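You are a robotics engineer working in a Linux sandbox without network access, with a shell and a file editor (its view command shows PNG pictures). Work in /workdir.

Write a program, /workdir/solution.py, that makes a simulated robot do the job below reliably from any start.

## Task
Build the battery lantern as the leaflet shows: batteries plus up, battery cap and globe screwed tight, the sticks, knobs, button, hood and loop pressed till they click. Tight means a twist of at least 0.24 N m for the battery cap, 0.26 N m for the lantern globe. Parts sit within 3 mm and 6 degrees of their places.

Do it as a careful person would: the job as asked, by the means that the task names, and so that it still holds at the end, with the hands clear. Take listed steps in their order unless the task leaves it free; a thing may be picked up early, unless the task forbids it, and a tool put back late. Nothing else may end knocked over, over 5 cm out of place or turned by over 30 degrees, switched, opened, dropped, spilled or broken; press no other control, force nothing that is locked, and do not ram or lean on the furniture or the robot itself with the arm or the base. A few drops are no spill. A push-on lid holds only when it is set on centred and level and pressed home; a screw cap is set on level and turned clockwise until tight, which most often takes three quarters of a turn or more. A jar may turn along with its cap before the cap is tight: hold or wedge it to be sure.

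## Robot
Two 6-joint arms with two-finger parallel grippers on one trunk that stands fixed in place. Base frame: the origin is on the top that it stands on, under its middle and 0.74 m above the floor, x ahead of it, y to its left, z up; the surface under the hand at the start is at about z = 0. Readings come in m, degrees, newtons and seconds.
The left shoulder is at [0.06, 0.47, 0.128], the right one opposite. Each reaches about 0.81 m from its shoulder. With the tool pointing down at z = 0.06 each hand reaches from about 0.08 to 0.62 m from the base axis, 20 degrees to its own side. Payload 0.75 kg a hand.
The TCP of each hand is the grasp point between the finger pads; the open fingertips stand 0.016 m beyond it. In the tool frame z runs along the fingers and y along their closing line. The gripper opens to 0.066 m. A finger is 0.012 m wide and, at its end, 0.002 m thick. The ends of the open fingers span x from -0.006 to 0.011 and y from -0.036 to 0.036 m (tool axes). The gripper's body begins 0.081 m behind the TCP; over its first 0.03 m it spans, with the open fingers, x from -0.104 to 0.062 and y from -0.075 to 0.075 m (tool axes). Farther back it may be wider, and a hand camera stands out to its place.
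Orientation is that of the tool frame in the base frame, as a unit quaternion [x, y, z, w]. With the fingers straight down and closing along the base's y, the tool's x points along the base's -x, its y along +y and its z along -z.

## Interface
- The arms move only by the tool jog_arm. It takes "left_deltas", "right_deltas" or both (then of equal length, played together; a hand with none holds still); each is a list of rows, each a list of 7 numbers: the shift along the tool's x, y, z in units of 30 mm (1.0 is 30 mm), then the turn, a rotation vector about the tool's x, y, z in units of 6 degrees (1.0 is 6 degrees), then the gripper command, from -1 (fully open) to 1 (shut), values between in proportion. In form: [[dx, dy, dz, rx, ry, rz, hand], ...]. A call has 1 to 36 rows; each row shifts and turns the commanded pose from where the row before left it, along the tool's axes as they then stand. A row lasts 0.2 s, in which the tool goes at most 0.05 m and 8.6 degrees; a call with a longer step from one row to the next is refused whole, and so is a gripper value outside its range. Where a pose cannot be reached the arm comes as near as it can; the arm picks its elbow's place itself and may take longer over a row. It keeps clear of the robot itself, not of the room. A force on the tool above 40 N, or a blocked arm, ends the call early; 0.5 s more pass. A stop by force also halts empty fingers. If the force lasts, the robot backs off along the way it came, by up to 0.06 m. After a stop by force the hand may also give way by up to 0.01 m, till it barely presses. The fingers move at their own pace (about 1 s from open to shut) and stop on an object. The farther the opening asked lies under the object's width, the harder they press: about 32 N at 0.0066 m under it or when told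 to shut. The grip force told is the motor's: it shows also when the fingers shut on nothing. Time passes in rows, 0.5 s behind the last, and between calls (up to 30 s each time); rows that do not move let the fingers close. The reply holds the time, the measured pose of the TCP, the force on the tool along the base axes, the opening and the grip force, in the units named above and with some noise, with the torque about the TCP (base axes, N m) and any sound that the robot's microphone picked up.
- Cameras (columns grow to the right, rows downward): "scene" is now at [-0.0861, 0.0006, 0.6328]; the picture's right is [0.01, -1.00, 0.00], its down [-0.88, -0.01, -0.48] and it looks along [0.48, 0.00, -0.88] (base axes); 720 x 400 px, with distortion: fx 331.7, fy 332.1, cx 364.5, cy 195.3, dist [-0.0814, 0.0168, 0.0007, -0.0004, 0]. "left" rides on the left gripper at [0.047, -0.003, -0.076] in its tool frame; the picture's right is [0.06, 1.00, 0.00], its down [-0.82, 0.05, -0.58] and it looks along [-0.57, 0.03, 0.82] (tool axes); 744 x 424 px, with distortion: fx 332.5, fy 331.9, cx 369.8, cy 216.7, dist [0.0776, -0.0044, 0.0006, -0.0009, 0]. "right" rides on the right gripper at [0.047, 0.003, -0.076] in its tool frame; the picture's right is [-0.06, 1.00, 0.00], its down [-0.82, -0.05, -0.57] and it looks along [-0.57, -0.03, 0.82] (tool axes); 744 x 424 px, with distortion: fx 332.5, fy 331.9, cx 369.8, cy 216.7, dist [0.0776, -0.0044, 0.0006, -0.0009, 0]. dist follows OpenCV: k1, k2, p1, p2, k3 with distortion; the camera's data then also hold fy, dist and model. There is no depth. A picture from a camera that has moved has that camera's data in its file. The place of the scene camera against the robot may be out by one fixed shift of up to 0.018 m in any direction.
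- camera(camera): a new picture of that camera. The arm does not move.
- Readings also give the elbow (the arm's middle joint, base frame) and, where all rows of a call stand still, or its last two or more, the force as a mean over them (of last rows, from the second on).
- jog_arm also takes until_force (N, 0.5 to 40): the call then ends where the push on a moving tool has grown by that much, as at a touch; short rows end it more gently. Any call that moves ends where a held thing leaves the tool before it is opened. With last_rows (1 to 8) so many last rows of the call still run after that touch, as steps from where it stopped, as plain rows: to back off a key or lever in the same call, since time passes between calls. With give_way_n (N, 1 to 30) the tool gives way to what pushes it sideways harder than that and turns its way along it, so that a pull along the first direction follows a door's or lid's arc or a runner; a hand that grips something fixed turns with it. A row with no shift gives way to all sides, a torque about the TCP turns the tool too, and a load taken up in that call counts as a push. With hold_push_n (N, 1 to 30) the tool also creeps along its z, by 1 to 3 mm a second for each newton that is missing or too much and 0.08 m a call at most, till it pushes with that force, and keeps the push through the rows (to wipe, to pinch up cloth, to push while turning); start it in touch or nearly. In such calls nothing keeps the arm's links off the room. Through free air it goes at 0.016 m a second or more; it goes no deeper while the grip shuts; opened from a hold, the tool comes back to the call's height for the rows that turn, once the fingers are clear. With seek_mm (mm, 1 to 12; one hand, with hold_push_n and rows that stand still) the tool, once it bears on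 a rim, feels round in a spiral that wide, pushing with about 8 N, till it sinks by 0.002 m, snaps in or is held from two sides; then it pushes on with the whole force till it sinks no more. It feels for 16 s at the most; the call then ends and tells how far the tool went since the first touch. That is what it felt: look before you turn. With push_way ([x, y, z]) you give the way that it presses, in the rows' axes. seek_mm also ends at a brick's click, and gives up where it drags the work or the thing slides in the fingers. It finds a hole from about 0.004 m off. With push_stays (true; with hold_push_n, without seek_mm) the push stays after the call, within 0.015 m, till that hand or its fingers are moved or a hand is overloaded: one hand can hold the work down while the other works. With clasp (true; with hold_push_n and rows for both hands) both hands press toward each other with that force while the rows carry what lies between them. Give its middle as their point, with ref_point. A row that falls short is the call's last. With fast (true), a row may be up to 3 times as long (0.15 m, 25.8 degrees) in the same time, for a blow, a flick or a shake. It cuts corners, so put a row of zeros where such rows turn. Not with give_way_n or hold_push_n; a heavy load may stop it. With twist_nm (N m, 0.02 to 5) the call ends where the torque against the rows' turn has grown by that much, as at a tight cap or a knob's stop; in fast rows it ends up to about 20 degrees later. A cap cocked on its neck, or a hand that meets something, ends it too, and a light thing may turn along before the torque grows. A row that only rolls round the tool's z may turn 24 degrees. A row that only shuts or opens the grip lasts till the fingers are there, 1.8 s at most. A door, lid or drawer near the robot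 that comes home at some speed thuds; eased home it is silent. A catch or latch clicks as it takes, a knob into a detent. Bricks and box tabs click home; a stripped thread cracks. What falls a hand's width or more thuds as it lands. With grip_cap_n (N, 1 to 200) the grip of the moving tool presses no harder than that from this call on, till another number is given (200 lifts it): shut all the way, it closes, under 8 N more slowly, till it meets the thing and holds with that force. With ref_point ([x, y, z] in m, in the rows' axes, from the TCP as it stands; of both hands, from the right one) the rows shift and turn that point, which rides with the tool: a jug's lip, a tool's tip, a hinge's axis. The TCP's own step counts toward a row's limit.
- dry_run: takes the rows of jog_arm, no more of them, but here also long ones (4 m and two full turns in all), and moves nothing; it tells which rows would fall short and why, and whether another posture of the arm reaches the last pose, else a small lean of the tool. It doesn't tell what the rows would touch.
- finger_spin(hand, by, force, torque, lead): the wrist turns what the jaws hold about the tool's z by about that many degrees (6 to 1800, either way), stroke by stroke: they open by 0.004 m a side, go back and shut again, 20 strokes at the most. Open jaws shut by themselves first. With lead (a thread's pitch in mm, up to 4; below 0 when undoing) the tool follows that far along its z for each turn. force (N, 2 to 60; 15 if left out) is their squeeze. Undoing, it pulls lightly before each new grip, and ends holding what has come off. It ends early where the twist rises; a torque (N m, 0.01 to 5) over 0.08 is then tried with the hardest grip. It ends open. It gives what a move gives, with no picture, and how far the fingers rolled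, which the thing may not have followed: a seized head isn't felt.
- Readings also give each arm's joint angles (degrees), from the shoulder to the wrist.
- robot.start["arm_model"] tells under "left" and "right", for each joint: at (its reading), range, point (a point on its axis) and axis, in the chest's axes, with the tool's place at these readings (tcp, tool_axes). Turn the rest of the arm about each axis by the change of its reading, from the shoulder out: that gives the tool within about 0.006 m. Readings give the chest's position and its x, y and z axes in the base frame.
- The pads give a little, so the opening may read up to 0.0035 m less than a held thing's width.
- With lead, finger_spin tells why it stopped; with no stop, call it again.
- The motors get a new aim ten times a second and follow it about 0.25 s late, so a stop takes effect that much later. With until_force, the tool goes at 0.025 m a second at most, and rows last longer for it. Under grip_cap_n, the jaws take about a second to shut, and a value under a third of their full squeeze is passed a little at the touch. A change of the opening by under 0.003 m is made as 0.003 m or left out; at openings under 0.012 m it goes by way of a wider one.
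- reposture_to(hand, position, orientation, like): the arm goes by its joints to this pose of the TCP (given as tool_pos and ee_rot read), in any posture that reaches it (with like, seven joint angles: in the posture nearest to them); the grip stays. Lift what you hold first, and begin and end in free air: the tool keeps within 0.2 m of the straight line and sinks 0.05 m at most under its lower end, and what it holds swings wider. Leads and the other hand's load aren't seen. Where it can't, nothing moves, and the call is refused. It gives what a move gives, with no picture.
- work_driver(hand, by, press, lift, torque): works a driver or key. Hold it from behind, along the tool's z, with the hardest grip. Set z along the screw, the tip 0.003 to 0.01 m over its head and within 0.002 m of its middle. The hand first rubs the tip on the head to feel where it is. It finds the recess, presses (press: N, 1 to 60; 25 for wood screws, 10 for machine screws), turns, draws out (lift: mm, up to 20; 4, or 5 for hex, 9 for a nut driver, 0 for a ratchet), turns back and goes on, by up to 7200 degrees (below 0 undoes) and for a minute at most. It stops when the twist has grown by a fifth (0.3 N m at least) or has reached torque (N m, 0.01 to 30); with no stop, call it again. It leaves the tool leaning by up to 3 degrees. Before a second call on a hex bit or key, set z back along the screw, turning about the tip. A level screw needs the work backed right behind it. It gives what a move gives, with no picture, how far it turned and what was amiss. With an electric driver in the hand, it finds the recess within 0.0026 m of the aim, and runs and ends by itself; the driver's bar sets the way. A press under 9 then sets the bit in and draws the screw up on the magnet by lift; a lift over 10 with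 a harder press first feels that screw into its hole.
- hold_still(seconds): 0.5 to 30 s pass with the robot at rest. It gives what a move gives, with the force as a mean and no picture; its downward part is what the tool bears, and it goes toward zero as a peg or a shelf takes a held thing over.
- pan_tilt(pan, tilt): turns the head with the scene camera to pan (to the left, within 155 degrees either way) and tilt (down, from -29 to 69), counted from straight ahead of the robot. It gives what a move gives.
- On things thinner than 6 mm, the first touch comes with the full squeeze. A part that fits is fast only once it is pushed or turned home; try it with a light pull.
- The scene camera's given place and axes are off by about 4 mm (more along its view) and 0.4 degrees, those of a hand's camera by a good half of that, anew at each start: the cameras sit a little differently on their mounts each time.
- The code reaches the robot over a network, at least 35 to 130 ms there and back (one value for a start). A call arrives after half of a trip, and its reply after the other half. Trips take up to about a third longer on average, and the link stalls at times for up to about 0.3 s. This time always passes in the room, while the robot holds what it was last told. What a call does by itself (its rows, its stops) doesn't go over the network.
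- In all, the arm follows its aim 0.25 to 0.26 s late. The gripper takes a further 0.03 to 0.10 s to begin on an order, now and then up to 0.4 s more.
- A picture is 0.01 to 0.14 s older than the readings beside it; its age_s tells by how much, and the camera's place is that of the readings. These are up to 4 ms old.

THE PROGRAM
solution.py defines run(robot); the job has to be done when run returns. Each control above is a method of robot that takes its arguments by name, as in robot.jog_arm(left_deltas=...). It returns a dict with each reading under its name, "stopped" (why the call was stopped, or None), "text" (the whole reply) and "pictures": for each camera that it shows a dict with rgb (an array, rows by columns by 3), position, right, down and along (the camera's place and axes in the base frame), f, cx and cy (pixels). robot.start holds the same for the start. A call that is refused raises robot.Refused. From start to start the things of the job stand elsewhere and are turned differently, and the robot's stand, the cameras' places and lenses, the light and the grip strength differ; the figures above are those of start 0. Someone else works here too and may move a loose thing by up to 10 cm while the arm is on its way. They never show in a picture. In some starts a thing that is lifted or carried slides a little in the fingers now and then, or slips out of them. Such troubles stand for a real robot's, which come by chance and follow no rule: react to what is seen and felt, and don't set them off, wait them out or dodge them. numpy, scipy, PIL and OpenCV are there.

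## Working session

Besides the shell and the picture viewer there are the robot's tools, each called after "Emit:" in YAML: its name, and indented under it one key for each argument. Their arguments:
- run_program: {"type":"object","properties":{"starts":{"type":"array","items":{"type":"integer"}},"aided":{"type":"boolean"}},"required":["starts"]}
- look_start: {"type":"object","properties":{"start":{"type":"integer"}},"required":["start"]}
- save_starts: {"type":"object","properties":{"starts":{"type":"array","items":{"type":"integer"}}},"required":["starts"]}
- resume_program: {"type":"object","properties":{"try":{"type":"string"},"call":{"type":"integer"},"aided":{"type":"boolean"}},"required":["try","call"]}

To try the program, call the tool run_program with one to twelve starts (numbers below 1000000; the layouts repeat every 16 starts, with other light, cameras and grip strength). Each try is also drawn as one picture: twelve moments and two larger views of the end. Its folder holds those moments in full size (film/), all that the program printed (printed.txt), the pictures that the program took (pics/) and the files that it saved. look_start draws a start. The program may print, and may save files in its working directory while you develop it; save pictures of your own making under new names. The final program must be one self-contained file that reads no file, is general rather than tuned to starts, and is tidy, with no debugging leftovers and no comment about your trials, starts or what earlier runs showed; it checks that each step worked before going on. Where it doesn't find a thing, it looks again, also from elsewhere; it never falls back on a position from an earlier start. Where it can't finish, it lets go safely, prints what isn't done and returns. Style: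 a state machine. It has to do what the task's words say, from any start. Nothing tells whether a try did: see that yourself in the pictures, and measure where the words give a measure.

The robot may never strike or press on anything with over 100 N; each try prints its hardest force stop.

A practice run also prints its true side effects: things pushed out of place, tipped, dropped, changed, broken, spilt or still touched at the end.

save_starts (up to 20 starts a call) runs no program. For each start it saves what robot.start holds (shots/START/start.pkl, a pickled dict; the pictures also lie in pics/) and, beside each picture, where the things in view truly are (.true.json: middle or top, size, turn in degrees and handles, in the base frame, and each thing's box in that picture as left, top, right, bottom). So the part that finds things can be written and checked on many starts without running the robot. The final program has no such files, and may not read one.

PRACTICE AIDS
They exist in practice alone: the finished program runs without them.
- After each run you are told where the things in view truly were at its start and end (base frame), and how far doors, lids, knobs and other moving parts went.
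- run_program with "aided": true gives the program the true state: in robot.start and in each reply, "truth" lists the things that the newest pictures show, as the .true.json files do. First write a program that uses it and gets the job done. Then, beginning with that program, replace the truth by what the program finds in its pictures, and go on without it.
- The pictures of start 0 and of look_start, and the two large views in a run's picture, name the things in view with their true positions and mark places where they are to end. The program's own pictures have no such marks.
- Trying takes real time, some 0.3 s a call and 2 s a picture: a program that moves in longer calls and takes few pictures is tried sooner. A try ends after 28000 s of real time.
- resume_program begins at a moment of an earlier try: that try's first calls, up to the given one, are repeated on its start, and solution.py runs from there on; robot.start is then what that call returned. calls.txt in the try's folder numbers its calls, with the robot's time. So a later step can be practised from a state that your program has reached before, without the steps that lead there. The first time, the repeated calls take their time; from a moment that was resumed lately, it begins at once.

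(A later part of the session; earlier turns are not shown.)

```bash
cd /workdir && cat src/a_geo.py src/b_models.py
```

```text
"""Builds the battery lantern with two arms, as a state machine.

Each arm first calibrates itself on its own fingers and on the lantern's foot. The head camera finds the parts, the hand
cameras fit edge models to them, and every part is then taken, aligned, pushed or screwed home, and checked.
Shapes are written in millimetres; everything else is in metres and radians unless a name says otherwise.
"""
import re

import cv2
import numpy as np
from scipy.ndimage import gaussian_filter1d
from scipy.optimize import least_squares
from scipy.spatial import ConvexHull
from scipy.spatial.transform import Rotation

MM = 0.001
DEG = np.pi / 180
UP = np.array([0.0, 0.0, 1.0])


# ---------------------------------------------------------------- poses

def turn(vector):
    return cv2.Rodrigues(np.array(vector, float))[0]


def turn_of(matrix):
    return Rotation.from_matrix(matrix).as_rotvec()


def pose(rotation=None, position=(0, 0, 0)):
    result = np.eye(4)
    if rotation is not None:
        result[:3, :3] = rotation
    result[:3, 3] = position
    return result


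def inverse(frame):
    return pose(frame[:3, :3].T, -frame[:3, :3].T @ frame[:3, 3])


def apply(frame, points):
    return np.asarray(points) @ frame[:3, :3].T + frame[:3, 3]


def shifted(frame, shift):
    return pose(frame[:3, :3], frame[:3, 3] + shift)


def nudged(frame, change):
    """The frame shifted by change[:3] and turned about its own origin by change[3:], in the parent's axes."""
    return pose(turn(change[3:6]) @ frame[:3, :3], frame[:3, 3] + change[:3])


def change_between(frame, origin):
    return np.r_[frame[:3, 3] - origin[:3, 3], turn_of(frame[:3, :3] @ origin[:3, :3].T)]


def unit(vectors):
    return vectors / np.maximum(np.linalg.norm(vectors, axis=-1, keepdims=True), 1e-12)


def swing(source, target):
    """The shortest rotation that takes one direction to another."""
    axis = np.cross(source, target)
    return turn(unit(axis) * np.arctan2(np.linalg.norm(axis), np.dot(source, target)))


def follower(old, new):
    """The motion that takes one frame's origin and z axis to another's, without turning about that axis."""
    return pose(swing(old[:3, 2], new[:3, 2]), new[:3, 3]) @ pose(None, -old[:3, 3])


def angle_between(first, second):
    return np.arctan2(np.linalg.norm(np.cross(first, second)), np.dot(first, second))


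def wrapped(angle, period=2 * np.pi):
    return (angle + period / 2) % period - period / 2


def heading(vector):
    return np.arctan2(vector[1], vector[0])


def spread(shift_mm, turn_deg):
    """The covariance of a pose from its standard deviations."""
    return np.diag(np.r_[np.ones(3) * shift_mm * MM, np.ones(3) * turn_deg * DEG] ** 2)


# ---------------------------------------------------------------- pictures and edge models

class View:
    """A picture with its camera; screens are solids that may hide things in it."""

    def __init__(self, picture):
        left, _, right = np.linalg.svd(np.array([picture["right"], picture["down"], picture["along"]]).T)
        self.frame = pose(left @ right, picture["position"])
        self.focal = np.array([picture["f"], picture.get("fy", picture["f"])])
        self.centre = np.array([picture["cx"], picture["cy"]])
        self.distortion = np.array(picture.get("dist", np.zeros(5)), float)
        self.image = np.asarray(picture["rgb"], np.float32)
        self.height, self.width = self.image.shape[:2]
        self.screens = []

    @property
    def eye(self):
        return self.frame[:3, 3]

    def project(self, points):
        local = (points - self.eye) @ self.frame[:3, :3]
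        depth = np.maximum(local[..., 2], 1e-3)
        x, y = np.clip(local[..., 0] / depth, -2, 2), np.clip(local[..., 1] / depth, -2, 2)
        k1, k2, p1, p2, k3 = self.distortion
        square = x * x + y * y
        gain = 1 + square * (k1 + square * (k2 + square * k3))
        return np.stack([x * gain + 2 * p1 * x * y + p2 * (square + 2 * x * x),
                         y * gain + p1 * (square + 2 * y * y) + 2 * p2 * x * y], -1) * self.focal + self.centre

    def rays(self, pixels):
        matrix = np.array([[self.focal[0], 0, self.centre[0]], [0, self.focal[1], self.centre[1]], [0, 0, 1]])
        flat = cv2.undistortPointsIter(np.array(pixels, float).reshape(-1, 1, 2), matrix, self.distortion,
                                       None, None, (3, 30, 1e-9)).reshape(-1, 2)
        return unit(np.c_[flat, np.ones(len(flat))] @ self.frame[:3, :3].T)

    def on_level(self, pixels, height):
        rays = self.rays(pixels)
        return self.eye + rays * ((height - self.eye[2]) / np.minimum(rays[:, 2], -1e-3))[:, None]

    def inside(self, pixels, margin=3):
        return ((pixels > margin) & (pixels < np.array([self.width, self.height]) - 1 - margin)).all(-1)

    def colours(self, pixels, blend=cv2.INTER_LINEAR):
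        grid = np.atleast_3d(pixels).reshape(len(pixels), -1, 2).astype(np.float32)
        found = cv2.remap(self.image, grid[..., 0], grid[..., 1], blend, borderMode=cv2.BORDER_REPLICATE)
        return found.reshape(pixels.shape[:-1] + (3,))


# The colour step expected across an edge, from outside to inside; ANY takes a step of any colour.
ANY = (0, 0, 0)
GREEN = (-0.7, 1.4, -0.7)
DARK = (-0.6, -0.6, -0.6)
LIGHT = (0.6, 0.6, 0.6)
PALE = (-0.2, 0, 1.2)
RED = (0.5, -1.2, 0)
YELLOW = (0.5, 0.6, -1.0)
BLUE = (-0.9, -0.3, 0.6)
ORANGE = (0.8, -0.4, -0.9)
STEEL = (1.2, -0.6, 0.6)


class Shape:
    """Edges to look for and solids that hide them.

    An edge is a row of circles swept along a curve: its silhouette counts while the surface normal lies within
    `half` degrees of the middle normal, and otherwise it may show as a crease. Inside is to the left of the curve.
    """

    def __init__(self, tint=ANY):
        self.rows = np.zeros((0, 18))
        self.solids = []
        self.tint = tint

    def paint(self, tint):
        self.tint = tint
        return self

    def sweep(self, centres, tangents, normals, radius, half, crease, step=None):
        count = len(centres)
        fixed = [radius * MM, np.cos(half * DEG), crease, *self.tint, *(self.tint if step is None else step)]
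        rows = np.c_[centres * MM, np.broadcast_to(tangents, (count, 3)), np.broadcast_to(normals, (count, 3)),
                     np.tile(fixed, (count, 1))]
        self.rows = np.vstack([self.rows, rows])
        return self

    def rim(self, radius, height, count, at=(0, 0), fillet=0, facing=45, half=45, crease=1, arc=(0, 360), step=None):
        angles = (arc[0] + (np.arange(count) + 0.5) * (arc[1] - arc[0]) / count) * DEG
        outward = np.c_[np.cos(angles), np.sin(angles), 0 * angles]
        normals = outward * np.cos(facing * DEG) + UP * np.sin(facing * DEG)
        inset = fillet / np.cos(half * DEG) if half < 90 else 0
        return self.sweep(outward * radius + [*at, height] - inset * normals, np.cross(UP, outward), normals,
                          fillet, half, crease, step)

    def edge(self, start, end, count, normal=(0, 0, 1), fillet=0, half=45, crease=1, step=None):
        start, end, normal = np.array(start, float), np.array(end, float), unit(np.array(normal, float))
        centres = start + ((np.arange(count) + 0.5) / count)[:, None] * (end - start)
        return self.sweep(centres - fillet / np.cos(half * DEG) * normal, unit(end - start), normal,
                          fillet, half, crease, step)

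    def wall(self, radius, low, high, count, at=(0, 0), normal=(1, 0, 0), half=180):
        centres = np.c_[np.tile(at, (count, 1)), low + (np.arange(count) + 0.5) / count * (high - low)]
        return self.sweep(centres, UP, unit(np.array(normal, float)), radius, half, 0)

    def tube(self, inner, outer, low, high, at=(0, 0), skin=0.4):
        sizes = [inner + skin if inner else 0, outer - skin, low + skin, high - skin, *at]
        self.solids.append((np.eye(4), "tube", np.array(sizes) * MM))
        return self

    def hull(self, corners, skin=0.4):
        planes = np.unique(ConvexHull(np.array(corners, float) * MM).equations.round(6), axis=0)
        planes[:, 3] += skin * MM
        self.solids.append((np.eye(4), "hull", planes))
        return self

    def join(self, other, frame=np.eye(4), edges=True):
        if edges:
            rows, back = other.rows, frame[:3, :3].T
            moved = np.c_[apply(frame, rows[:, :3]), rows[:, 3:6] @ back, rows[:, 6:9] @ back, rows[:, 9:]]
            self.rows = np.vstack([self.rows, moved])
        self.solids += other.placed(frame)
        return self

    def placed(self, frame):
        return [(frame @ local, kind, sizes) for local, kind, sizes in self.solids]

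    def outline(self, eye):
        """Points, directions, weights and colour steps of all edges as they show from a place."""
        rows = self.rows
        centres, tangents, normals, radii = rows[:, :3], rows[:, 3:6], rows[:, 6:9], rows[:, 9:10]
        sight = eye - centres
        sight = sight - tangents * (sight * tangents).sum(1, keepdims=True)
        sine = np.clip(radii / np.linalg.norm(sight, axis=1, keepdims=True), 0, 1)
        sight = unit(sight)
        aside = np.cross(tangents, sight) * np.sqrt(1 - sine ** 2)
        sides = [sine * sight + aside, sine * sight - aside]
        shows = [((side * normals).sum(1) >= rows[:, 10]) & (sine[:, 0] < 1) for side in sides]
        crease = rows[:, 11] * (~shows[0] & ~shows[1] & ((sight * normals).sum(1) > 0))
        return (np.vstack([centres + radii * way for way in (*sides, normals)]),
                np.vstack([tangents, -tangents, tangents]), np.r_[shows[0], shows[1], crease],
                np.vstack([rows[:, 12:15], rows[:, 12:15], rows[:, 15:18]]))


def hidden(points, eye, solids):
    """Which points lie in or behind one of the solids, seen from the eye."""
    result = np.zeros(len(points), bool)
    for frame, kind, sizes in solids:
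        back = inverse(frame)
        start = apply(back, points)
        way = apply(back, eye) - start
        way[abs(way) < 1e-9] = 1e-9
        if kind == "hull":
            rate = way @ sizes[:, :3].T
            rate[abs(rate) < 1e-12] = 1e-12
            reach = -(start @ sizes[:, :3].T + sizes[:, 3]) / rate
            result |= np.where(rate < 0, reach, 0).max(1, initial=0) < np.where(rate > 0, reach, 1).min(1, initial=1)
        else:
            ends = (sizes[2:4, None] - start[:, 2]) / way[:, 2]
            first, last = np.maximum(ends.min(0), 0), np.minimum(ends.max(0), 1)
            flat, flat_way = start[:, :2] - sizes[4:], way[:, :2]
            nearest = np.clip(-(flat * flat_way).sum(1) / (flat_way ** 2).sum(1), first, last)
            radii = [np.linalg.norm(flat + along[:, None] * flat_way, axis=1) for along in (nearest, first, last)]
            result |= (first < last) & (radii[0] < sizes[1]) & (np.maximum(radii[1], radii[2]) > sizes[0])
    return result


class Outline:
    """The visible edge points of a shape in a view, with the inward normals in the picture."""

    def __init__(self, shape, view, frame):
        eye = apply(inverse(frame), view.eye)
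        points, ways, weights, steps = shape.outline(eye)
        index = np.flatnonzero(weights > 0)
        world = apply(frame, points[index])
        pixels = view.project(world)
        along = view.project(world + 1e-4 * ways[index] @ frame[:3, :3].T) - pixels
        keep = (np.linalg.norm(along, axis=1) > 1e-3) & view.inside(pixels)
        keep &= ~hidden(points[index], eye, shape.solids) & ~hidden(world, view.eye, view.screens)
        self.view, self.index = view, index[keep]
        self.points, self.weights, self.steps = points[self.index], weights[self.index], steps[self.index]
        self.pixels, self.along = pixels[keep], unit(along[keep])
        self.normals = np.c_[self.along[:, 1], -self.along[:, 0]]

    def match(self, scale):
        """For each point the offset in pixels to the likeliest edge along its normal, and that edge's strength."""
        reach = int(2 * scale + 3)
        offsets = np.arange(-reach, reach + 0.01, 0.5)
        line = self.pixels[:, None] + self.normals[:, None] * offsets[None, :, None]
        profile = sum(self.view.colours(line + side * self.along[:, None], cv2.INTER_CUBIC) for side in (-1, 0, 1)) / 3
        slope = 2 * gaussian_filter1d(profile, 1.2, axis=1, order=1)[:, 4:-4]
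        response = np.where(self.steps.any(1)[:, None], np.maximum((slope * self.steps[:, None]).sum(-1), 0),
                            np.linalg.norm(slope, axis=-1))
        before, middle, after = response[:, :-2], response[:, 1:-1], response[:, 2:]
        peak = (middle >= before) & (middle > after)
        place = offsets[5:-5] + peak * 0.25 * (before - after) / np.minimum(before - 2 * middle + after, -1e-6)
        score = peak * np.sqrt(np.maximum(middle - 2, 0)) * np.exp(-0.5 * (place / scale) ** 2)
        best = np.arange(len(score)), score.argmax(1)
        return place[best], (score[best] > 0) * np.clip((middle[best] - 2) / 5, 0, 1)

    def best_shift(self, reach):
        """The shift in pixels at which the outline as a whole meets the most edges."""
        smooth = cv2.GaussianBlur(self.view.image, (0, 0), 1.2)
        slopes = np.dstack([cv2.Sobel(smooth, cv2.CV_32F, 1, 0), cv2.Sobel(smooth, cv2.CV_32F, 0, 1)]) / 8
        slopes = np.pad(slopes, ((reach, reach), (reach, reach), (0, 0)))
        size = 2 * reach + 1
        votes = np.zeros((size, size))
        for (u, v), (a, b), step in zip(self.pixels.round().astype(int), self.normals, self.steps):
            patch = slopes[v:v + size, u:u + size]
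            across, along = a * patch[..., :3] + b * patch[..., 3:], b * patch[..., :3] - a * patch[..., 3:]
            if step.any():
                votes += np.clip(across @ step - 0.7 * abs(along @ step), 0, 6)
            else:
                votes += np.clip(np.linalg.norm(across, axis=-1) - 0.7 * np.linalg.norm(along, axis=-1), 0, 6)
        row, column = np.unravel_index(votes.argmax(), votes.shape)
        return np.array([column - reach, row - reach], float)

    def slopes(self, frame):
        """How far each point moves along its normal for a small change of the frame."""
        here = self.view.project(apply(frame, self.points))
        moved = [self.view.project(apply(nudged(frame, change * 1e-5), self.points)) for change in np.eye(6)]
        return ((np.array(moved) - here) * self.normals).sum(-1).T / 1e-5


class Fit:
    """The pose of a shape in one or more views, near a guess of the given covariance."""

    def __init__(self, shape, views, guess, covariance, search=0, start=None, scales=(4, 3, 2, 1.5, 1, 1)):
        views = views if isinstance(views, list) else [views]
        self.frame = (guess if start is None else start).copy()
        self.quality, self.count, self.information = 0.0, 0, np.zeros((6, 6))
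        prior = np.linalg.inv(covariance)
        if search:
            self.search(Outline(shape, views[-1], self.frame), search, covariance)
        for scale in scales:
            outlines = [outline for outline in (Outline(shape, view, self.frame) for view in views) if len(outline.index)]
            if not outlines:
                break
            offsets, strengths = (np.concatenate(values) for values in zip(*(line.match(scale) for line in outlines)))
            slopes = np.vstack([line.slopes(self.frame) for line in outlines])
            weights = np.concatenate([line.weights for line in outlines])
            known, change = change_between(self.frame, guess), np.zeros(6)
            for _ in range(3):
                misses = offsets - slopes @ change
                trust = weights * strengths / (1 + (2 * misses / scale) ** 2) / scale ** 2
                self.information = slopes.T @ (slopes * trust[:, None])
                change = np.linalg.solve(self.information + prior, slopes.T @ (trust * offsets) - prior @ known)
            self.frame = nudged(self.frame, change)
            self.quality = float((weights * strengths * (abs(misses) < 1)).sum() / weights.sum())
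            self.count = len(weights)
        self.covariance = np.linalg.inv(self.information + prior)

    def search(self, outline, reach, covariance):
        if len(outline.index):
            shift, slopes = outline.best_shift(reach), outline.slopes(self.frame)
            normal = slopes.T @ slopes + np.linalg.inv(covariance)
            self.frame = nudged(self.frame, np.linalg.solve(normal, slopes.T @ (outline.normals @ shift)))


# ---------------------------------------------------------------- the hand and the parts

NECK = np.array([16.1, 0])
PINS = {"black knob": (-40.1, 28.2), "red button": (-40.1, 0), "white knob": (-40.1, -28.2)}
THIRDS = np.array([[np.cos(angle), np.sin(angle)] for angle in np.array([0, 120, 240]) * DEG])
TUBES = NECK + 15 * THIRDS
SOCKETS = 12.5 * THIRDS
PAD = np.array([2.7, 0, 12]) * MM
DOWN = np.diag([-1.0, 1, -1])

# Sections of one finger in the tool's frame: z, least and greatest x, inner and outer y from the fingertip's face.
FINGER = np.array([[16, -2, 7.8, 0, 2.1], [6, -5.6, 11.4, 1, 7], [-8, -10.7, 16.4, 2.4, 13],
                   [-30, -18.7, 24.3, 4.6, 22], [-48, -29, 31, 4.6, 28], [-68, -26, 26, 4.6, 28]])
PALM = np.array([(x, y, z) for x in (-28, 0, 24) for y in range(-76, 77, 19) for z in (-68, -100)]
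                + [(x, y, z) for x, z in ((36, -76), (48, -69), (60, -82)) for y in (-8, 8)]
                + [(x, y, z) for x, z in ((-45, -108), (-68, -92), (-90, -82), (-111, -122), (-83, -140)) for y in (-22, 0, 22)]
                + [(x, y, z) for x in (-35, 35) for y in (-40, 40) for z in (-140, -190, -235)])


def finger_corners(width, sections=FINGER):
    return [[(x, side * (width / 2 + y), z) for z, *sizes in sections for x in sizes[:2] for y in sizes[2:]]
            for side in (-1, 1)]


def hand_points(width):
    """Points on the hand's skin for an opening, in metres."""
    sections = np.vstack([FINGER, (FINGER[1:] + FINGER[:-1]) / 2])
    return np.vstack([*finger_corners(width / MM, sections), PALM]) * MM


def finger_shape(width):
    shape = Shape(DARK)
    for side in (-1, 1):
        for *ends, count in (((14.27, 15.8, -16), (7.82, 2.08, 15.91), 40), ((6, -0.04, 15.91), (-2, -0.06, 15.91), 14),
                             ((-2, -0.06, 15.91), (-18.68, 4.6, -30), 40)):
            start, end = [(x, side * (width / 2 + y), z) for x, y, z in ends][::side]
            shape.edge(start, end, count, (1, 0, -1), half=0)
    return shape


def finger_screens(width, tool):
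    shape = Shape()
    for corners in finger_corners(width / MM, FINGER[[0, 2, 3]]) + finger_corners(width / MM, FINGER[3:]):
        shape.hull(corners, -0.7)
    return shape.placed(tool)


def foot_shape(bare=True):
    """The foot on its board; bare while the battery tubes still show."""
    shape, long, wide, corner, top = Shape(GREEN), 56, 44, 11.7, 19.3
    for side in (-1, 1):
        shape.edge([side * long, -side * (wide - corner), top], [side * long, side * (wide - corner), top], 24, (side, 0, 1), 1, crease=0)
        shape.edge([side * (long - corner), side * wide, top], [-side * (long - corner), side * wide, top], 30, (0, side, 1), 1, crease=0)
    for quarter, (a, b) in enumerate([(1, 1), (-1, 1), (-1, -1), (1, -1)]):
        at, arc = (a * (long - corner), b * (wide - corner)), (90 * quarter, 90 * quarter + 90)
        shape.paint(GREEN).rim(corner, top, 6, at, 1, crease=0, arc=arc).wall(corner, 7, top - 1, 3, at, (a, b, 0), 45)
        shape.rim(corner, 6, 6, at, facing=-45, arc=arc).paint(PALE).rim(3.24, 6.37, 20, (a * 69.1, b * 59.1))
    shape.hull([(a * (long - u), b * (wide - v), z) for a in (-1, 1) for b in (-1, 1) for z in (6, top - 0.5) for u, v in ((0.5, 7), (7, 0.5))])
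    shape.paint(GREEN).wall(29.1, top, 36, 8, NECK).tube(23, 29.1, 0, 36, NECK).tube(23, 25, 0, 54, NECK)
    for at in PINS.values():
        shape.paint(STEEL).rim(2.67, 28.5, 12, at, 0.4).tube(0, 2.67, 0, 28.5, at)
    if bare:
        shape.paint(GREEN).rim(23, 54, 60, NECK, facing=135, step=DARK)
        for at in TUBES:
            shape.paint(LIGHT).rim(9.75, 53.4, 20, at).rim(8.55, 53.4, 20, at, facing=135, step=DARK).tube(8.55, 9.75, 0, 53.4, at)
    return shape


def knob_shape(tint, radius):
    return (Shape(tint).rim(radius, 14.8, 40, fillet=1.2, crease=0.3, step=LIGHT).rim(radius, 0, 40, facing=-45, fillet=0.3)
            .wall(radius, 1, 13, 8).tube(0, radius, 0, 14.4))


def battery_shape():
    return (Shape(BLUE).rim(6.9, 0, 24, facing=-45, fillet=0.5).wall(6.9, 1, 35, 20).rim(6.9, 36, 24, facing=0, half=0, step=YELLOW)
            .paint(ANY).wall(6.9, 37, 48, 5).paint((-0.5, -0.4, 1.2)).rim(6.9, 49, 24, fillet=0.6, crease=0.5).tube(0, 6.9, 0, 49))


def stick_shape():
    return (Shape(YELLOW).rim(5.87, 66, 24, fillet=1.5, crease=0).wall(5.87, 18, 64, 24).rim(5.87, 16.9, 20, facing=0, half=0)
            .tube(0, 5.87, 16.9, 65.4).paint(PALE).wall(6.8, 8.7, 16.9, 4).rim(6.8, 8.7, 24, facing=-45).tube(0, 6.8, 8.7, 16.9))


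def ring_shape():
    return (Shape(ORANGE).rim(29, 8, 60, fillet=0.5, crease=0.3, step=LIGHT).rim(29, 0, 60, facing=-45, fillet=0.5).wall(29, 1, 7, 3)
            .rim(25, 8, 60, facing=135, fillet=0.5, crease=0.3, step=DARK).rim(25, 0, 60, facing=-135, fillet=0.5).tube(25, 29, 0, 8))


def reflector_shape():
    return (Shape((-0.5, -0.2, 1.2)).rim(22, 9.5, 60, facing=35, half=35).paint(ANY).rim(6.05, 20, 20, fillet=0.6)
            .wall(6.05, 14, 19, 3).rim(22, 0, 40, facing=-45).tube(0, 22, 0, 9.5).tube(0, 6.05, 0, 19.7))


def cap_shape():
    shape = (Shape(DARK).rim(29, 0, 60, facing=-45, fillet=0.5).wall(29, 1, 27.5, 10).rim(29, 28.5, 60, fillet=0.5, crease=0.3, step=LIGHT)
             .rim(24, 44.5, 60, fillet=0.5, crease=0.3, step=LIGHT).rim(22, 44.5, 60, facing=135, crease=0.5, step=DARK)
             .tube(0, 29, 0, 28.5).tube(22, 24, 0, 44.5).tube(0, 24, 0, 35.5))
    for at in SOCKETS:
        shape.paint(LIGHT).rim(6.64, 44.6, 24, at).rim(4, 44.6, 16, at, facing=135, step=DARK).tube(0, 6.64, 0, 44.6, at)
    return shape


def hood_shape():
    return (Shape(GREEN).rim(35.6, 9.9, 80, facing=35, half=35, crease=0.2, step=LIGHT).rim(35.6, 7, 80, facing=-45)
            .rim(14.8, 29, 40, fillet=0.6, step=LIGHT).rim(14.8, 18, 40, facing=35, half=0, step=DARK)
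            .paint(DARK).wall(14.8, 18, 28, 4).wall(3.85, 29, 36, 3).rim(3.85, 29, 14, half=0)
            .paint(ANY).rim(3.85, 37, 16, fillet=0.6, step=LIGHT).tube(0, 35.6, 7, 9.9).tube(0, 14.8, 0, 29).tube(0, 3.85, 0, 37))


def globe_shape():
    return (Shape(GREEN).rim(28.2, 0, 60, facing=-45, crease=0).wall(28.2, 1, 11, 5).rim(28.2, 11.8, 60, step=(0.7, -1.4, 0.7))
            .rim(26.6, 0, 60, facing=-135, crease=0).tube(26.6, 28.2, 0, 11.8)
            .paint(PALE).wall(27.6, 13, 87, 20).wall(25, 13, 87, 20).rim(27.6, 87.5, 60))


BOW = pose(turn([0, np.pi / 2, 0]), [0, 0, 25.2 * MM])


def loop_shape():
    bow = Shape(DARK).rim(13.1, 0, 48, fillet=2.1, half=180, crease=0).tube(11, 15.2, -1.3, 1.3)
    return (Shape(DARK).rim(8.8, 0, 30, facing=-45, fillet=0.4, crease=0).wall(8.8, 1, 11.7, 8).rim(8.8, 12.7, 30, fillet=0.6, crease=0)
            .tube(0, 8.8, 0, 12.7).join(bow, BOW))


# How surfaces differ from the table: the logarithms of red by green and of green by blue, and half that of green.
TONES = {"black": (-0.12, -0.26, -0.47), "white": (-0.19, -0.32, 0.17), "red": (0.75, -0.1, -0.45), "green": (-0.62, -0.01, -0.11),
         "blue": (-0.25, -0.62, -0.32), "gold": (-0.02, 0.05, -0.04), "steel": (-0.12, -0.36, 0.05), "orange": (0.35, 0.32, -0.19),
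         "yellow": (-0.04, 0.72, 0.06), "glass": (-0.16, -0.29, 0.05), "paper": (-0.22, -0.34, 0.24)}


def circle(radius, height, count=16):
    angles = np.arange(count) * 2 * np.pi / count
    return np.c_[radius * np.cos(angles), radius * np.sin(angles), np.full(count, height)]


def drum(tone, radius, low, high, at=(0, 0)):
    """A convex patch of one tone for the sketch of a part."""
    return [(tone, (np.vstack([circle(radius, low), circle(radius, high)]) + [*at, 0]) * MM)]


def hoop(tone, inner, outer, low, high, frame=np.eye(4)):
    corners = np.stack([circle(radius, z) for radius in (inner, outer) for z in (low, high)], 1) * MM
    return [(tone, apply(frame, np.vstack([corners[index - 1], corners[index]]))) for index in range(len(corners))]


def resting(tilt, height, doubt=0):
    """The frame of a part at rest over the origin, with its top tipped toward x, and how unusual that rest is."""
    return pose(turn([0, tilt * DEG, 0]), [0, 0, height * MM]), doubt


UPRIGHT = (-55, -45, -30, -20, -10, 0, 10, 20, 30, 38, 45, 55)
SIDEWAYS = (-115, -100, -90, -75, -65, 60, 65, 70, 80, 90, 100, 115)


class Kind:
    """A kind of part, upright with its origin at the bottom.

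    The profile lists radius, bottom and top of its sections, and the rests are the ways it can stand or lie. The fingers
    take it where it is `width` wide, with their pads `level` over its bottom and `aside` from its axis, at one of the pitches.
    Its sharpness is the least share of its edges that must be found in a picture.
    """

    def __init__(self, name, shape, sketch, profile, rests, width, level, aside=0, count=1, sharpness=0.58, pitches=UPRIGHT):
        self.name, self.shape, self.sketch, self.profile, self.count = name, shape, sketch, np.array(profile) * MM, count
        self.width, self.level, self.aside = width * MM, level * MM, aside * MM
        self.pitches, self.sharpness = np.array(pitches) * DEG, sharpness
        self.radius, self.height = self.profile[:, 0].max(), self.profile[:, 2].max()
        self.middle = UP * self.height / 2
        self.rests = [resting(*rest) for rest in rests]
        self.points = np.vstack([circle(radius, z, 12) for radius, *ends in self.profile for z in ends])

    def grasp(self, pitch, level=None):
        """The tool's frame in the part's frame, closing along y and pitched away from the part's top."""
        rotation = turn([0, pitch, 0]) @ DOWN
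        return pose(rotation, [0, self.aside, self.level if level is None else level] - rotation @ PAD)


def knob_kind(name, tint, tone, radius):
    return Kind(name, knob_shape(tint, radius), drum(tone, radius, 0, 15), [(radius, 0, 15)], [(0, 0)], 2 * radius, 9)


KNOBS = [knob_kind("black knob", DARK, "black", 9.55), knob_kind("red button", RED, "red", 7.35),
         knob_kind("white knob", PALE, "white", 9.55)]
BATTERY = Kind("battery", battery_shape(), drum("blue", 7, 0, 36) + drum("gold", 7, 36, 49) + drum("steel", 7, 49, 50),
               [(7, 0, 50)], [(0, 0), (90, 7, 0.04)], 14, 46, count=3, sharpness=0.45, pitches=UPRIGHT + SIDEWAYS)
CAP = Kind("battery cap", cap_shape(), drum("black", 29, 0, 28.5) + drum("black", 24, 28.5, 44.5)
           + sum((drum("white", 6.6, 44.5, 44.6, at) for at in SOCKETS), []), [(29, 0, 28.5), (24, 28.5, 44.6)], [(0, 0)], 58, 18)
RING = Kind("seal ring", ring_shape(), hoop("orange", 25, 29, 0, 8), [(29, 0, 8)], [(0, 0)], 4, 7, 27)
STICK = Kind("led stick", stick_shape(), drum("yellow", 5.9, 17, 66) + drum("steel", 6.8, 8.7, 17),
             [(2, 0, 8.7), (6.8, 8.7, 17), (5.9, 17, 66)], [(0, 1), (90, 7, 0.1)], 11.8, 58, count=3, pitches=UPRIGHT + SIDEWAYS)
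REFLECTOR = Kind("reflector cap", reflector_shape(), drum("steel", 22, 0, 9.5) + drum("steel", 6, 9.5, 20),
                 [(22, 0, 9.5), (6, 9.5, 20)], [(0, 0)], 44, 6.5)
GLOBE = Kind("globe", globe_shape(), drum("glass", 27.5, 11, 88) + hoop("green", 25.5, 28.3, 0, 11),
             [(28.2, 0, 88)], [(90.4, 28.2), (0, 0)], 55.2, 64, sharpness=0.35, pitches=UPRIGHT + SIDEWAYS)
HOOD = Kind("hood", hood_shape(), drum("green", 35.6, 7, 10) + drum("green", 14.8, 10, 29),
            [(26, 0, 7), (35.6, 7, 10), (25, 10, 14), (14.8, 14, 29), (3.9, 29, 37)], [(0, 0)], 29.6, 24.5)
LOOP = Kind("carry loop", loop_shape(), drum("black", 8.8, 0, 12.7) + hoop("black", 11, 15.2, -2, 2, BOW),
            [(8.8, 0, 12.7), (15.2, 20, 30), (8, 30, 40.5)], [(103, 10.5), (0, 0, 0.2)], 17.6, 8, pitches=SIDEWAYS)
FOOT = Kind("foot", foot_shape(), [("green", np.array([(x, y, z) for x in (-55, 55) for y in (-43, 43) for z in (6, 19)]) * MM)]
            + drum("green", 28, 19, 54, NECK) + drum("black", 23, 54, 54.1, NECK), [(60, 0, 54)], [(0, 0)], 0, 0)
HOLDERS = [(0, y) for y in (-48, 0, 48)]
WELLS = [(-44, y) for y in (-48, 0, 48)]
RACK = Kind("rack", None, sum([drum("yellow", 5.9, 28, 77, at) for at in HOLDERS] + [drum("black", 9, 10, 20, at) for at in HOLDERS]
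                              + [drum("black", 11, 10, 31.5, at) for at in WELLS], []), [(7, 20, 90)], [(0, 0)], 0, 0)
KINDS = (STICK, HOOD, GLOBE, CAP, RING, REFLECTOR, LOOP, BATTERY, *KNOBS)
```

```bash
cd /workdir && cat src/c_arm.py src/d_motion.py src/e_space.py src/f_calibrate.py
```

```text
# ---------------------------------------------------------------- the arms

def about(axis, angles):
    """Rotations about the y (1) or z (2) axis by an array of angles."""
    first, second = (2, 0) if axis == 1 else (0, 1)
    result = np.zeros(np.shape(angles) + (3, 3))
    result[..., axis, axis] = 1
    result[..., first, first] = result[..., second, second] = np.cos(angles)
    result[..., second, first], result[..., first, second] = np.sin(angles), -np.sin(angles)
    return result


class Chain:
    """The kinematics of one arm. Joints: waist, shoulder, elbow, forearm roll, wrist pitch, wrist roll."""

    def __init__(self, start, side):
        model = start["arm_model"][side]
        points = np.array(model["point"]) + start["chest position"]
        self.shoulder, elbow, wrist = points[1], points[3], points[5]
        tool = np.array(model["tcp"]) + start["chest position"]
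        self.upper, self.fore, self.hand = (np.linalg.norm(b - a) for a, b in
                                            ((self.shoulder, elbow), (elbow, wrist), (wrist, tool)))
        outward = np.cross(model["axis"][1], UP)
        self.crook = np.arctan2((elbow - self.shoulder) @ outward, elbow[2] - self.shoulder[2]) - model["at"][1] * DEG
        self.limits = np.array(model["range"])[[0, 1, 3, 4, 5, 6]] * DEG

    def links(self, joints):
        """Elbow, wrist and the tool's frame for an array of joint angles."""
        q = np.moveaxis(np.asarray(joints), -1, 0)
        waist = about(2, q[0])
        elbow = self.shoulder + self.upper * (waist @ about(1, q[1] + self.crook))[..., 2]
        forearm = waist @ about(1, q[1] + q[2])
        wrist = elbow + self.fore * forearm[..., 2]
        tool = np.zeros(q.shape[1:] + (4, 4))
        tool[..., :3, :3] = forearm @ about(2, q[3]) @ about(1, q[4]) @ about(2, q[5])
        tool[..., :3, 3], tool[..., 3, 3] = wrist + self.hand * tool[..., :3, 2], 1
        return elbow, wrist, tool

    def forward(self, joints):
        return self.links(joints)[2]

    def backward(self, tools):
        """Joint angles for an array of tool frames; nan where the arm is too short."""
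        reach = tools[..., :3, 3] - self.hand * tools[..., :3, 2] - self.shoulder
        distance = np.linalg.norm(reach, axis=-1)
        with np.errstate(invalid="ignore"):
            bend = np.arccos((distance ** 2 - self.upper ** 2 - self.fore ** 2) / (2 * self.upper * self.fore))
        waist = np.arctan2(reach[..., 1], reach[..., 0])
        lean = np.arccos(reach[..., 2] / distance) - np.arctan2(self.fore * np.sin(bend), self.upper + self.fore * np.cos(bend))
        rest = np.swapaxes(about(2, waist) @ about(1, lean + bend), -1, -2) @ tools[..., :3, :3]
        return np.stack([waist, lean - self.crook, bend + self.crook, np.arctan2(rest[..., 1, 2], rest[..., 0, 2]),
                         np.arccos(np.clip(rest[..., 2, 2], -1, 1)), np.arctan2(rest[..., 2, 1], -rest[..., 2, 0])], -1)

    def jacobian(self, joints):
        here = self.forward(joints)
        return np.array([change_between(self.forward(joints + step * 1e-6), here) for step in np.eye(6)]).T / 1e-6

    def weight(self, joints):
        """The lever of the arm's own weight about each joint, in metres."""
        elbow, wrist, tool = self.links(np.asarray(joints)[..., None, :] + np.eye(7, 6, -1) * 1e-6)
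        heights = (elbow[..., 2] + wrist[..., 2] + tool[..., 2, 3]) / 2
        return (heights[..., :1] - heights[..., 1:]) / 1e-6

class Setback(Exception):
    """Something did not go as planned."""


class Link:
    """The robot's controls, with the newest readings and the number of clicks heard."""

    def __init__(self, robot):
        self.robot, self.state, self.clicks = robot, robot.start, 0

    def call(self, control, **arguments):
        self.state = getattr(self.robot, control)(**arguments)
        self.clicks += bool(re.search("heard:.*(snap|click)", self.state["text"]))
        return self.state

    def view(self, camera):
        return View(self.robot.camera(camera=camera)["pictures"][camera])


class Arm:
    """One arm with soft joints. Joint angles are as read; tool frames are the true ones, as far as the flaws are known.

    The flaws are an offset for each joint and the sag of shoulder, elbow and wrist under the arm's weight.
    """

    PLAY = np.array([0.22, 0.65, 0.45, 0.15, 0.15, 0.3]) * DEG
    DROOP = np.array([0, 0.4, -0.2, 0, 0.1, 0]) * DEG
    FINE = np.array([0.05, 0.12, 0.12, 0.1, 0.1, 0.3]) * DEG
    STIFFNESS = np.array([92, 330, 260, 49, 86, 30])

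    def __init__(self, link, side):
        self.link, self.side = link, side
        self.chain = Chain(link.state, side)
        self.flaws = np.zeros(9)
        self.mount = self.told_mount = inverse(self.read_tool) @ View(link.state["pictures"][side]).frame
        self.pictures = 1
        self.grip = 1 - self.width / 0.033
        self.forget()

    def read(self, name):
        return np.array(self.link.state[f"{self.side}_{name}"], float)

    @property
    def width(self):
        return min(float(self.read("width")), 0.066)

    @property
    def read_tool(self):
        return pose(Rotation.from_quat(self.read("ee_rot")).as_matrix(), self.read("tool_pos"))

    @property
    def joints(self):
        return self.chain.backward(self.read_tool)

    @property
    def tool(self):
        return self.tool_at(self.joints)

    def bend(self, joints, flaws):
        return flaws[:6] + self.chain.weight(joints) * np.r_[0, flaws[6:9], flaws[8], 0]

    def tool_at(self, joints, flaws=None):
        return self.chain.forward(joints + self.bend(joints, self.flaws if flaws is None else flaws))

    def joints_for(self, tools):
        joints = self.chain.backward(tools)
        return joints - self.bend(joints - self.flaws[:6], self.flaws)

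    def look(self):
        """A picture of the hand's camera, placed by the calibrated arm and screened by its fingers."""
        view = self.link.view(self.side)
        self.pictures += 1
        self.told_mount = nudged(self.told_mount, change_between(inverse(self.read_tool) @ view.frame, self.told_mount) / self.pictures)
        view.joints = self.chain.backward(view.frame @ inverse(self.told_mount))
        view.tool = self.tool_at(view.joints)
        view.frame, view.screens = view.tool @ self.mount, finger_screens(self.width, view.tool)
        return view

    def forget(self):
        """Takes the command to be where the arm is."""
        self.aim, self.droop = self.joints, self.DROOP.copy()

    def jog(self, rows):
        """Sends rows; tells whether the command went all the way."""
        reply = self.link.call("jog_arm", **{f"{self.side}_deltas": rows})
        short = "out of reach" in reply["text"]
        if reply["stopped"] or short:
            self.forget()
        if reply["stopped"]:
            raise Setback(reply["stopped"])
        return not short

    def rows(self, aims, pace):
        """The rows that lead the command through the given joint angles."""
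        passed = [self.aim]
        for aim in aims:
            frames = self.chain.forward(np.linspace(passed[-1], aim, 9))
            steps = np.array([change_between(after, before) for before, after in zip(frames, frames[1:])])
            count = 8 * (np.linalg.norm(steps.reshape(8, 2, 3), axis=2) / [0.047, 8.2 * DEG]).max() / pace
            passed += list(np.linspace(passed[-1], aim, max(1, int(np.ceil(count))) + 1)[1:])
        frames = self.chain.forward(np.array(passed))
        steps = [inverse(before) @ after for before, after in zip(frames, frames[1:])]
        return [[*(step[:3, 3] / 0.03).tolist(), *(turn_of(step[:3, :3]) / (6 * DEG)).tolist(), self.grip] for step in steps]

    def reaches(self, path):
        """Whether the robot would follow the way through some joint angles."""
        reply = self.link.robot.dry_run(**{f"{self.side}_deltas": self.rows(path, 3)[:36]})
        return not any("fall short" in name for name in reply)

    def send(self, aims, pace):
        """Leads the command through joint angles; tells whether it got there."""
        rows = self.rows(aims, pace)
        if not all(self.jog(rows[first:first + 36]) for first in range(0, len(rows), 36)):
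            return False
        self.aim = aims[-1]
        return True

    def follow(self, path, pace=1.0, learn=0.7):
        """Goes through joint angles, leading each joint by its play, and rests in the middle of the play."""
        if np.isnan(path).any():
            raise Setback("the way leads out of reach")
        goal, aims, ways = self.joints, [], np.zeros(6)
        for joints in path:
            moving = abs(joints - goal) > self.FINE
            ways, goal = np.where(moving, np.sign(joints - goal), ways), np.where(moving, joints, goal)
            aims.append(goal + ways * self.PLAY - self.droop)
        if self.send(aims + [aims[-1], goal - self.droop], pace):
            self.droop += learn * (self.joints - goal)

    def line(self, goal, step=0.015):
        """Joint angles along the straight way to a tool frame."""
        here = self.tool
        change = change_between(goal, here)
        count = int(np.linalg.norm(change[:3]) / step + np.linalg.norm(change[3:]) / 0.15) + 1
        return self.joints_for(np.array([nudged(here, change * (index + 1) / count) for index in range(count)]))

    def slide(self, goal, pace=0.5, touching=False):
        self.follow(self.line(goal), pace, 0 if touching else 0.7)

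    def rise(self, height):
        """Goes straight up, as far as the arm reaches."""
        path = self.line(shifted(self.tool, UP * height))
        path = path[~np.isnan(path).any(1)]
        if len(path):
            self.follow(path, 0.5)

    def settle(self, goal, across=0.8 * MM, along=1.5 * MM, point=(0, 0, 0.012), tries=6):
        """Corrects the tool's place until a point of the tool is near enough to where it should be."""
        for _ in range(tries):
            miss = apply(self.tool, point) - apply(goal, point)
            if np.linalg.norm(miss[:2]) < across and abs(miss[2]) < along:
                return True
            self.follow([self.joints_for(goal)])
        return False

    def open_to(self, width):
        self.grip = float(np.clip(1 - width / 0.033, -1, 1))
        self.jog([[0] * 6 + [self.grip]])

    def press(self, goal, force, point=(0, 0, 0.012)):
        """Aims so far beyond a tool frame that the joints' springs give a force at a point of the tool."""
        joints = self.joints_for(goal)
        torques = self.chain.jacobian(joints).T @ np.r_[force, np.cross(goal[:3, :3] @ point, force)]
        wind = torques / self.STIFFNESS
        self.send([joints + wind + np.clip(2 * wind, -self.PLAY, self.PLAY) - self.droop] * 2, 0.15)

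# ---------------------------------------------------------------- free space

class Block:
    """An obstacle: a box with rounded upright edges, or a cylinder."""

    def __init__(self, frame, radius, low, high, half=(0, 0)):
        self.back, self.radius, self.low, self.high, self.half = inverse(frame), radius, low, high, np.array(half)

    def distance(self, points):
        local = apply(self.back, points)
        beyond = np.maximum(abs(local[..., :2]) - self.half, 0)
        flat = np.hypot(beyond[..., 0], beyond[..., 1]) - self.radius
        tall = np.maximum(self.low - local[..., 2], local[..., 2] - self.high)
        return np.where((flat > 0) & (tall > 0), np.hypot(flat, tall), np.maximum(flat, tall))


def carried(tools, points):
    """Points of the tool's frame for an array of tool frames."""
    return points @ np.swapaxes(tools[..., :3, :3], -1, -2) + tools[..., None, :3, 3]


def clearance(points, blocks, far=0.04):
    """The distance from each point of some clouds to the nearest block, up to `far`."""
    middles = points.mean(1)
    extents = np.linalg.norm(points - middles[:, None], axis=2).max(1)
    least = np.full(points.shape[:2], far)
    for block in blocks:
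        near = np.flatnonzero(block.distance(middles) < extents + far)
        if len(near):
            least[near] = np.minimum(least[near], block.distance(points[near]))
    return least


def comfortable(arm, joints):
    """Which postures are well within the joints' ranges and away from the stretched elbow and the straight wrist."""
    low, high = arm.chain.limits.T + np.array([[8], [-8]]) * DEG
    low[[2, 3, 4]], high[3] = (arm.chain.crook + 22 * DEG, -130 * DEG, 14 * DEG), 130 * DEG
    return ((joints > low) & (joints < high)).all(-1)


def gaps(arm, joints, points, blocks):
    """The clearance of each of the hand's points, and of the forearm, from blocks and table, for an array of postures."""
    elbow, wrist, tools = arm.chain.links(joints + arm.flaws[:6])
    forearm = wrist[:, None] + np.linspace(0, 0.6, 4)[:, None] * (elbow - wrist)[:, None]
    skin = carried(tools, points)
    return np.c_[np.minimum(clearance(skin, blocks), skin[..., 2]), clearance(forearm, blocks, 0.08) - 0.04]


def room(arm, joints, points, blocks):
    return gaps(arm, joints, points, blocks).min(1)


def strain(arm, joints, points, blocks):
    """How awkward each posture is, by its reach, its twist and its nearness to obstacles; infinite where it is impossible."""
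    costs = np.full(len(joints), np.inf)
    able = np.flatnonzero(comfortable(arm, joints))
    if len(able):
        joints = joints[able]
        wanted = np.r_[np.interp(-points[:, 2], [-0.01, 0.07], [0.008, 0.025]), [0.03] * 4]
        share = gaps(arm, joints, points, blocks) / wanted
        costs[able] = (4 * np.sort(np.maximum(1 - share, 0) ** 2)[:, -12:].mean(1) + 4 * np.maximum(1 - share.min(1), 0) ** 2
                       + 0.1 * joints[:, 5] ** 2 + (np.maximum(60 * DEG - joints[:, 2], 0) / (25 * DEG)) ** 2)
        costs[able[share.min(1) < 0.12]] = np.inf
    return costs


def raised(arm, joints, height):
    """The posture with the tool at least at a height, and drawn in as far as that takes."""
    tool = arm.chain.forward(joints)
    tool[2, 3] = max(tool[2, 3], height)
    wrist = tool[:3, 3] - arm.chain.hand * tool[:3, 2] - arm.chain.shoulder
    radius = np.linalg.norm(wrist[:2])
    tool[:2, 3] += wrist[:2] / radius * (np.clip(radius, 0.22, np.sqrt(max(0.575 ** 2 - wrist[2] ** 2, 0.05))) - radius)
    return arm.chain.backward(tool)


def route(arm, goal, points, blocks, margin=0.025):
    """Joint angles that lead to the goal with room all the way, or else the roomiest way found; and its shortfall."""
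    start = arm.joints
    ways = [[]] + [[raised(arm, start, height), raised(arm, goal, height)] for height in (0.1, 0.14, 0.18, 0.23, 0.29)]
    chance = np.random.default_rng(0)
    for _ in range(60):
        first, last = (raised(arm, joints, chance.uniform(0.1, 0.3)) for joints in (start, goal))
        ways.append([first, (first + last) / 2 + chance.normal(0, [0.3, 0.3, 0.3, 0.1, 0.3, 0.3]), last])
    ends = room(arm, np.array([start, goal]), points, blocks) - 1.5 * MM
    best = None, np.inf
    for vias in ways:
        if not vias or comfortable(arm, np.array(vias)).all():
            corners = [start, *vias, goal]
            dense = np.vstack([np.linspace(a, b, int(abs(b - a) @ [30, 30, 20, 12, 12, 6]) + 2) for a, b in zip(corners, corners[1:])])
            places = arm.chain.forward(dense)[:, :3, 3]
            wanted = (ends + 0.25 * np.linalg.norm(places[:, None] - places[[0, -1]], axis=2)).min(1).clip(None, margin)
            shortfall = (wanted - room(arm, dense, points, blocks)).max()
            if shortfall < best[1]:
                best = corners[1:], shortfall
            if shortfall <= 0:
                break
    return best


def efforts(arm, tools, opening, blocks, lift, slant=0.06):
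    """How awkward each of an array of tool frames is, if it is also to be left straight upward and the fingers close level."""
    above = tools.copy()
    above[..., 2, 3] += lift
    tilts = np.arccos(np.clip(-tools[..., 2, 2], -1, 1))
    points = hand_points(opening)
    able = (tilts < 82 * DEG) & (abs(tools[..., 2, 1]) < slant)
    able[able] = (tools[able][:, 2, :3] @ points.T).min(1) + tools[able][:, 2, 3] > 0
    able[able] = comfortable(arm, arm.joints_for(above[able]))
    costs = np.full(tilts.shape, np.inf)
    costs[able] = strain(arm, arm.joints_for(tools[able]), points, blocks) + (tilts[able] / (25 * DEG)) ** 2
    return costs

# ---------------------------------------------------------------- calibration

def spins(count):
    """Frames turned about z in even steps."""
    return np.array([pose(turn(UP * 2 * np.pi * index / count)) for index in range(count)])


def viewing_tools(arm, point, distances, pitches, count=24, aside=28 * DEG):
    """Tool frames from which the hand's camera has a point well in view, beside the fingers."""
    sight = np.array([-np.sin(aside), 0, np.cos(aside)])
    tools = [pose(rotation, -rotation @ (arm.mount[:3, 3] + distance * sight))
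             for rotation in (turn([0, pitch * DEG, 0]) @ DOWN for pitch in pitches) for distance in distances]
    return (pose(None, point) @ spins(count)[:, None] @ np.array(tools)).reshape(-1, 4, 4)


FLAW_SIZES = np.r_[[0.03] * 6, [0.015] * 3]
SIGHTING_NOISE = np.r_[[0.35 * MM] * 3, [0.13 * DEG] * 3]


def calibration_postures(arm, foot, blocks, count=7):
    """The postures from which pictures of the foot tell most about the arm's flaws, in a short order."""
    joints = arm.joints_for(viewing_tools(arm, foot[:3, 3] + 0.02 * UP, (0.19, 0.24, 0.29), (-45, -25, 0, 20, 35), 12))
    joints = joints[comfortable(arm, joints)]
    joints = joints[room(arm, joints, hand_points(0.066), blocks) > 0.039]
    back = np.linalg.inv(arm.tool_at(joints)) @ foot
    slopes = np.array([[change_between(frame, foot) for frame in arm.tool_at(joints, arm.flaws + step * 1e-4) @ back]
                       for step in np.diag(FLAW_SIZES)]).transpose(1, 2, 0) / 1e-4
    slopes = np.concatenate([slopes, np.tile(np.eye(6)[:, [0, 1, 5]] * 0.02, (len(joints), 1, 1))], 2) / SIGHTING_NOISE[:, None]
    gains, known, chosen = slopes.transpose(0, 2, 1) @ slopes, np.eye(12), []
    for _ in range(count):
        chosen.append(np.linalg.slogdet(known + gains)[1].argmax())
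        known = known + gains[chosen[-1]]
        gains[chosen[-1]] = 0
    order = [joints[index] for index in chosen]
    order.sort(key=lambda posture: posture[5] - posture[0])
    return order if abs(order[0] - arm.joints)[5] < abs(order[-1] - arm.joints)[5] else order[::-1]


def fit_mount(arm, views):
    """Places the camera on the hand by the outlines of the open fingers."""
    for view in views:
        view.frame, view.screens = np.eye(4), []
    fit = Fit(finger_shape(66), views, inverse(arm.told_mount), spread(3, 0.25), scales=(12, 9, 6, 4, 3, 2, 1, 1))
    if fit.quality > 0.3:
        arm.mount = inverse(fit.frame)


def fit_flaws(sightings, guess):
    """Sets the arms' flaws from sightings {arm: [(joints, the foot in the camera's frame)]}; returns the foot's frame."""
    def foot_of(values):
        return nudged(guess, np.r_[values[:2], 0, 0, 0, values[2]])

    def misses(values):
        found = [values[:3] / [0.03, 0.03, 0.1], values[3:4] / 0.01]
        for (arm, seen), flaws in zip(sightings.items(), values[4:].reshape(-1, 9)):
            found.append(flaws / FLAW_SIZES)
            if seen:
                joints, frames = (np.array(column) for column in zip(*seen))
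                frames[:, :3, 3] *= 1 + values[3]
                found += [change_between(frame, foot_of(values)) / SIGHTING_NOISE for frame in arm.tool_at(joints, flaws) @ arm.mount @ frames]
        return np.concatenate(found)

    result = least_squares(misses, np.r_[np.zeros(4), *(arm.flaws for arm in sightings)], x_scale=0.01, loss="soft_l1", f_scale=2)
    for arm, flaws in zip(sightings, result.x[4:].reshape(-1, 9)):
        arm.flaws = flaws
    return foot_of(result.x)
```

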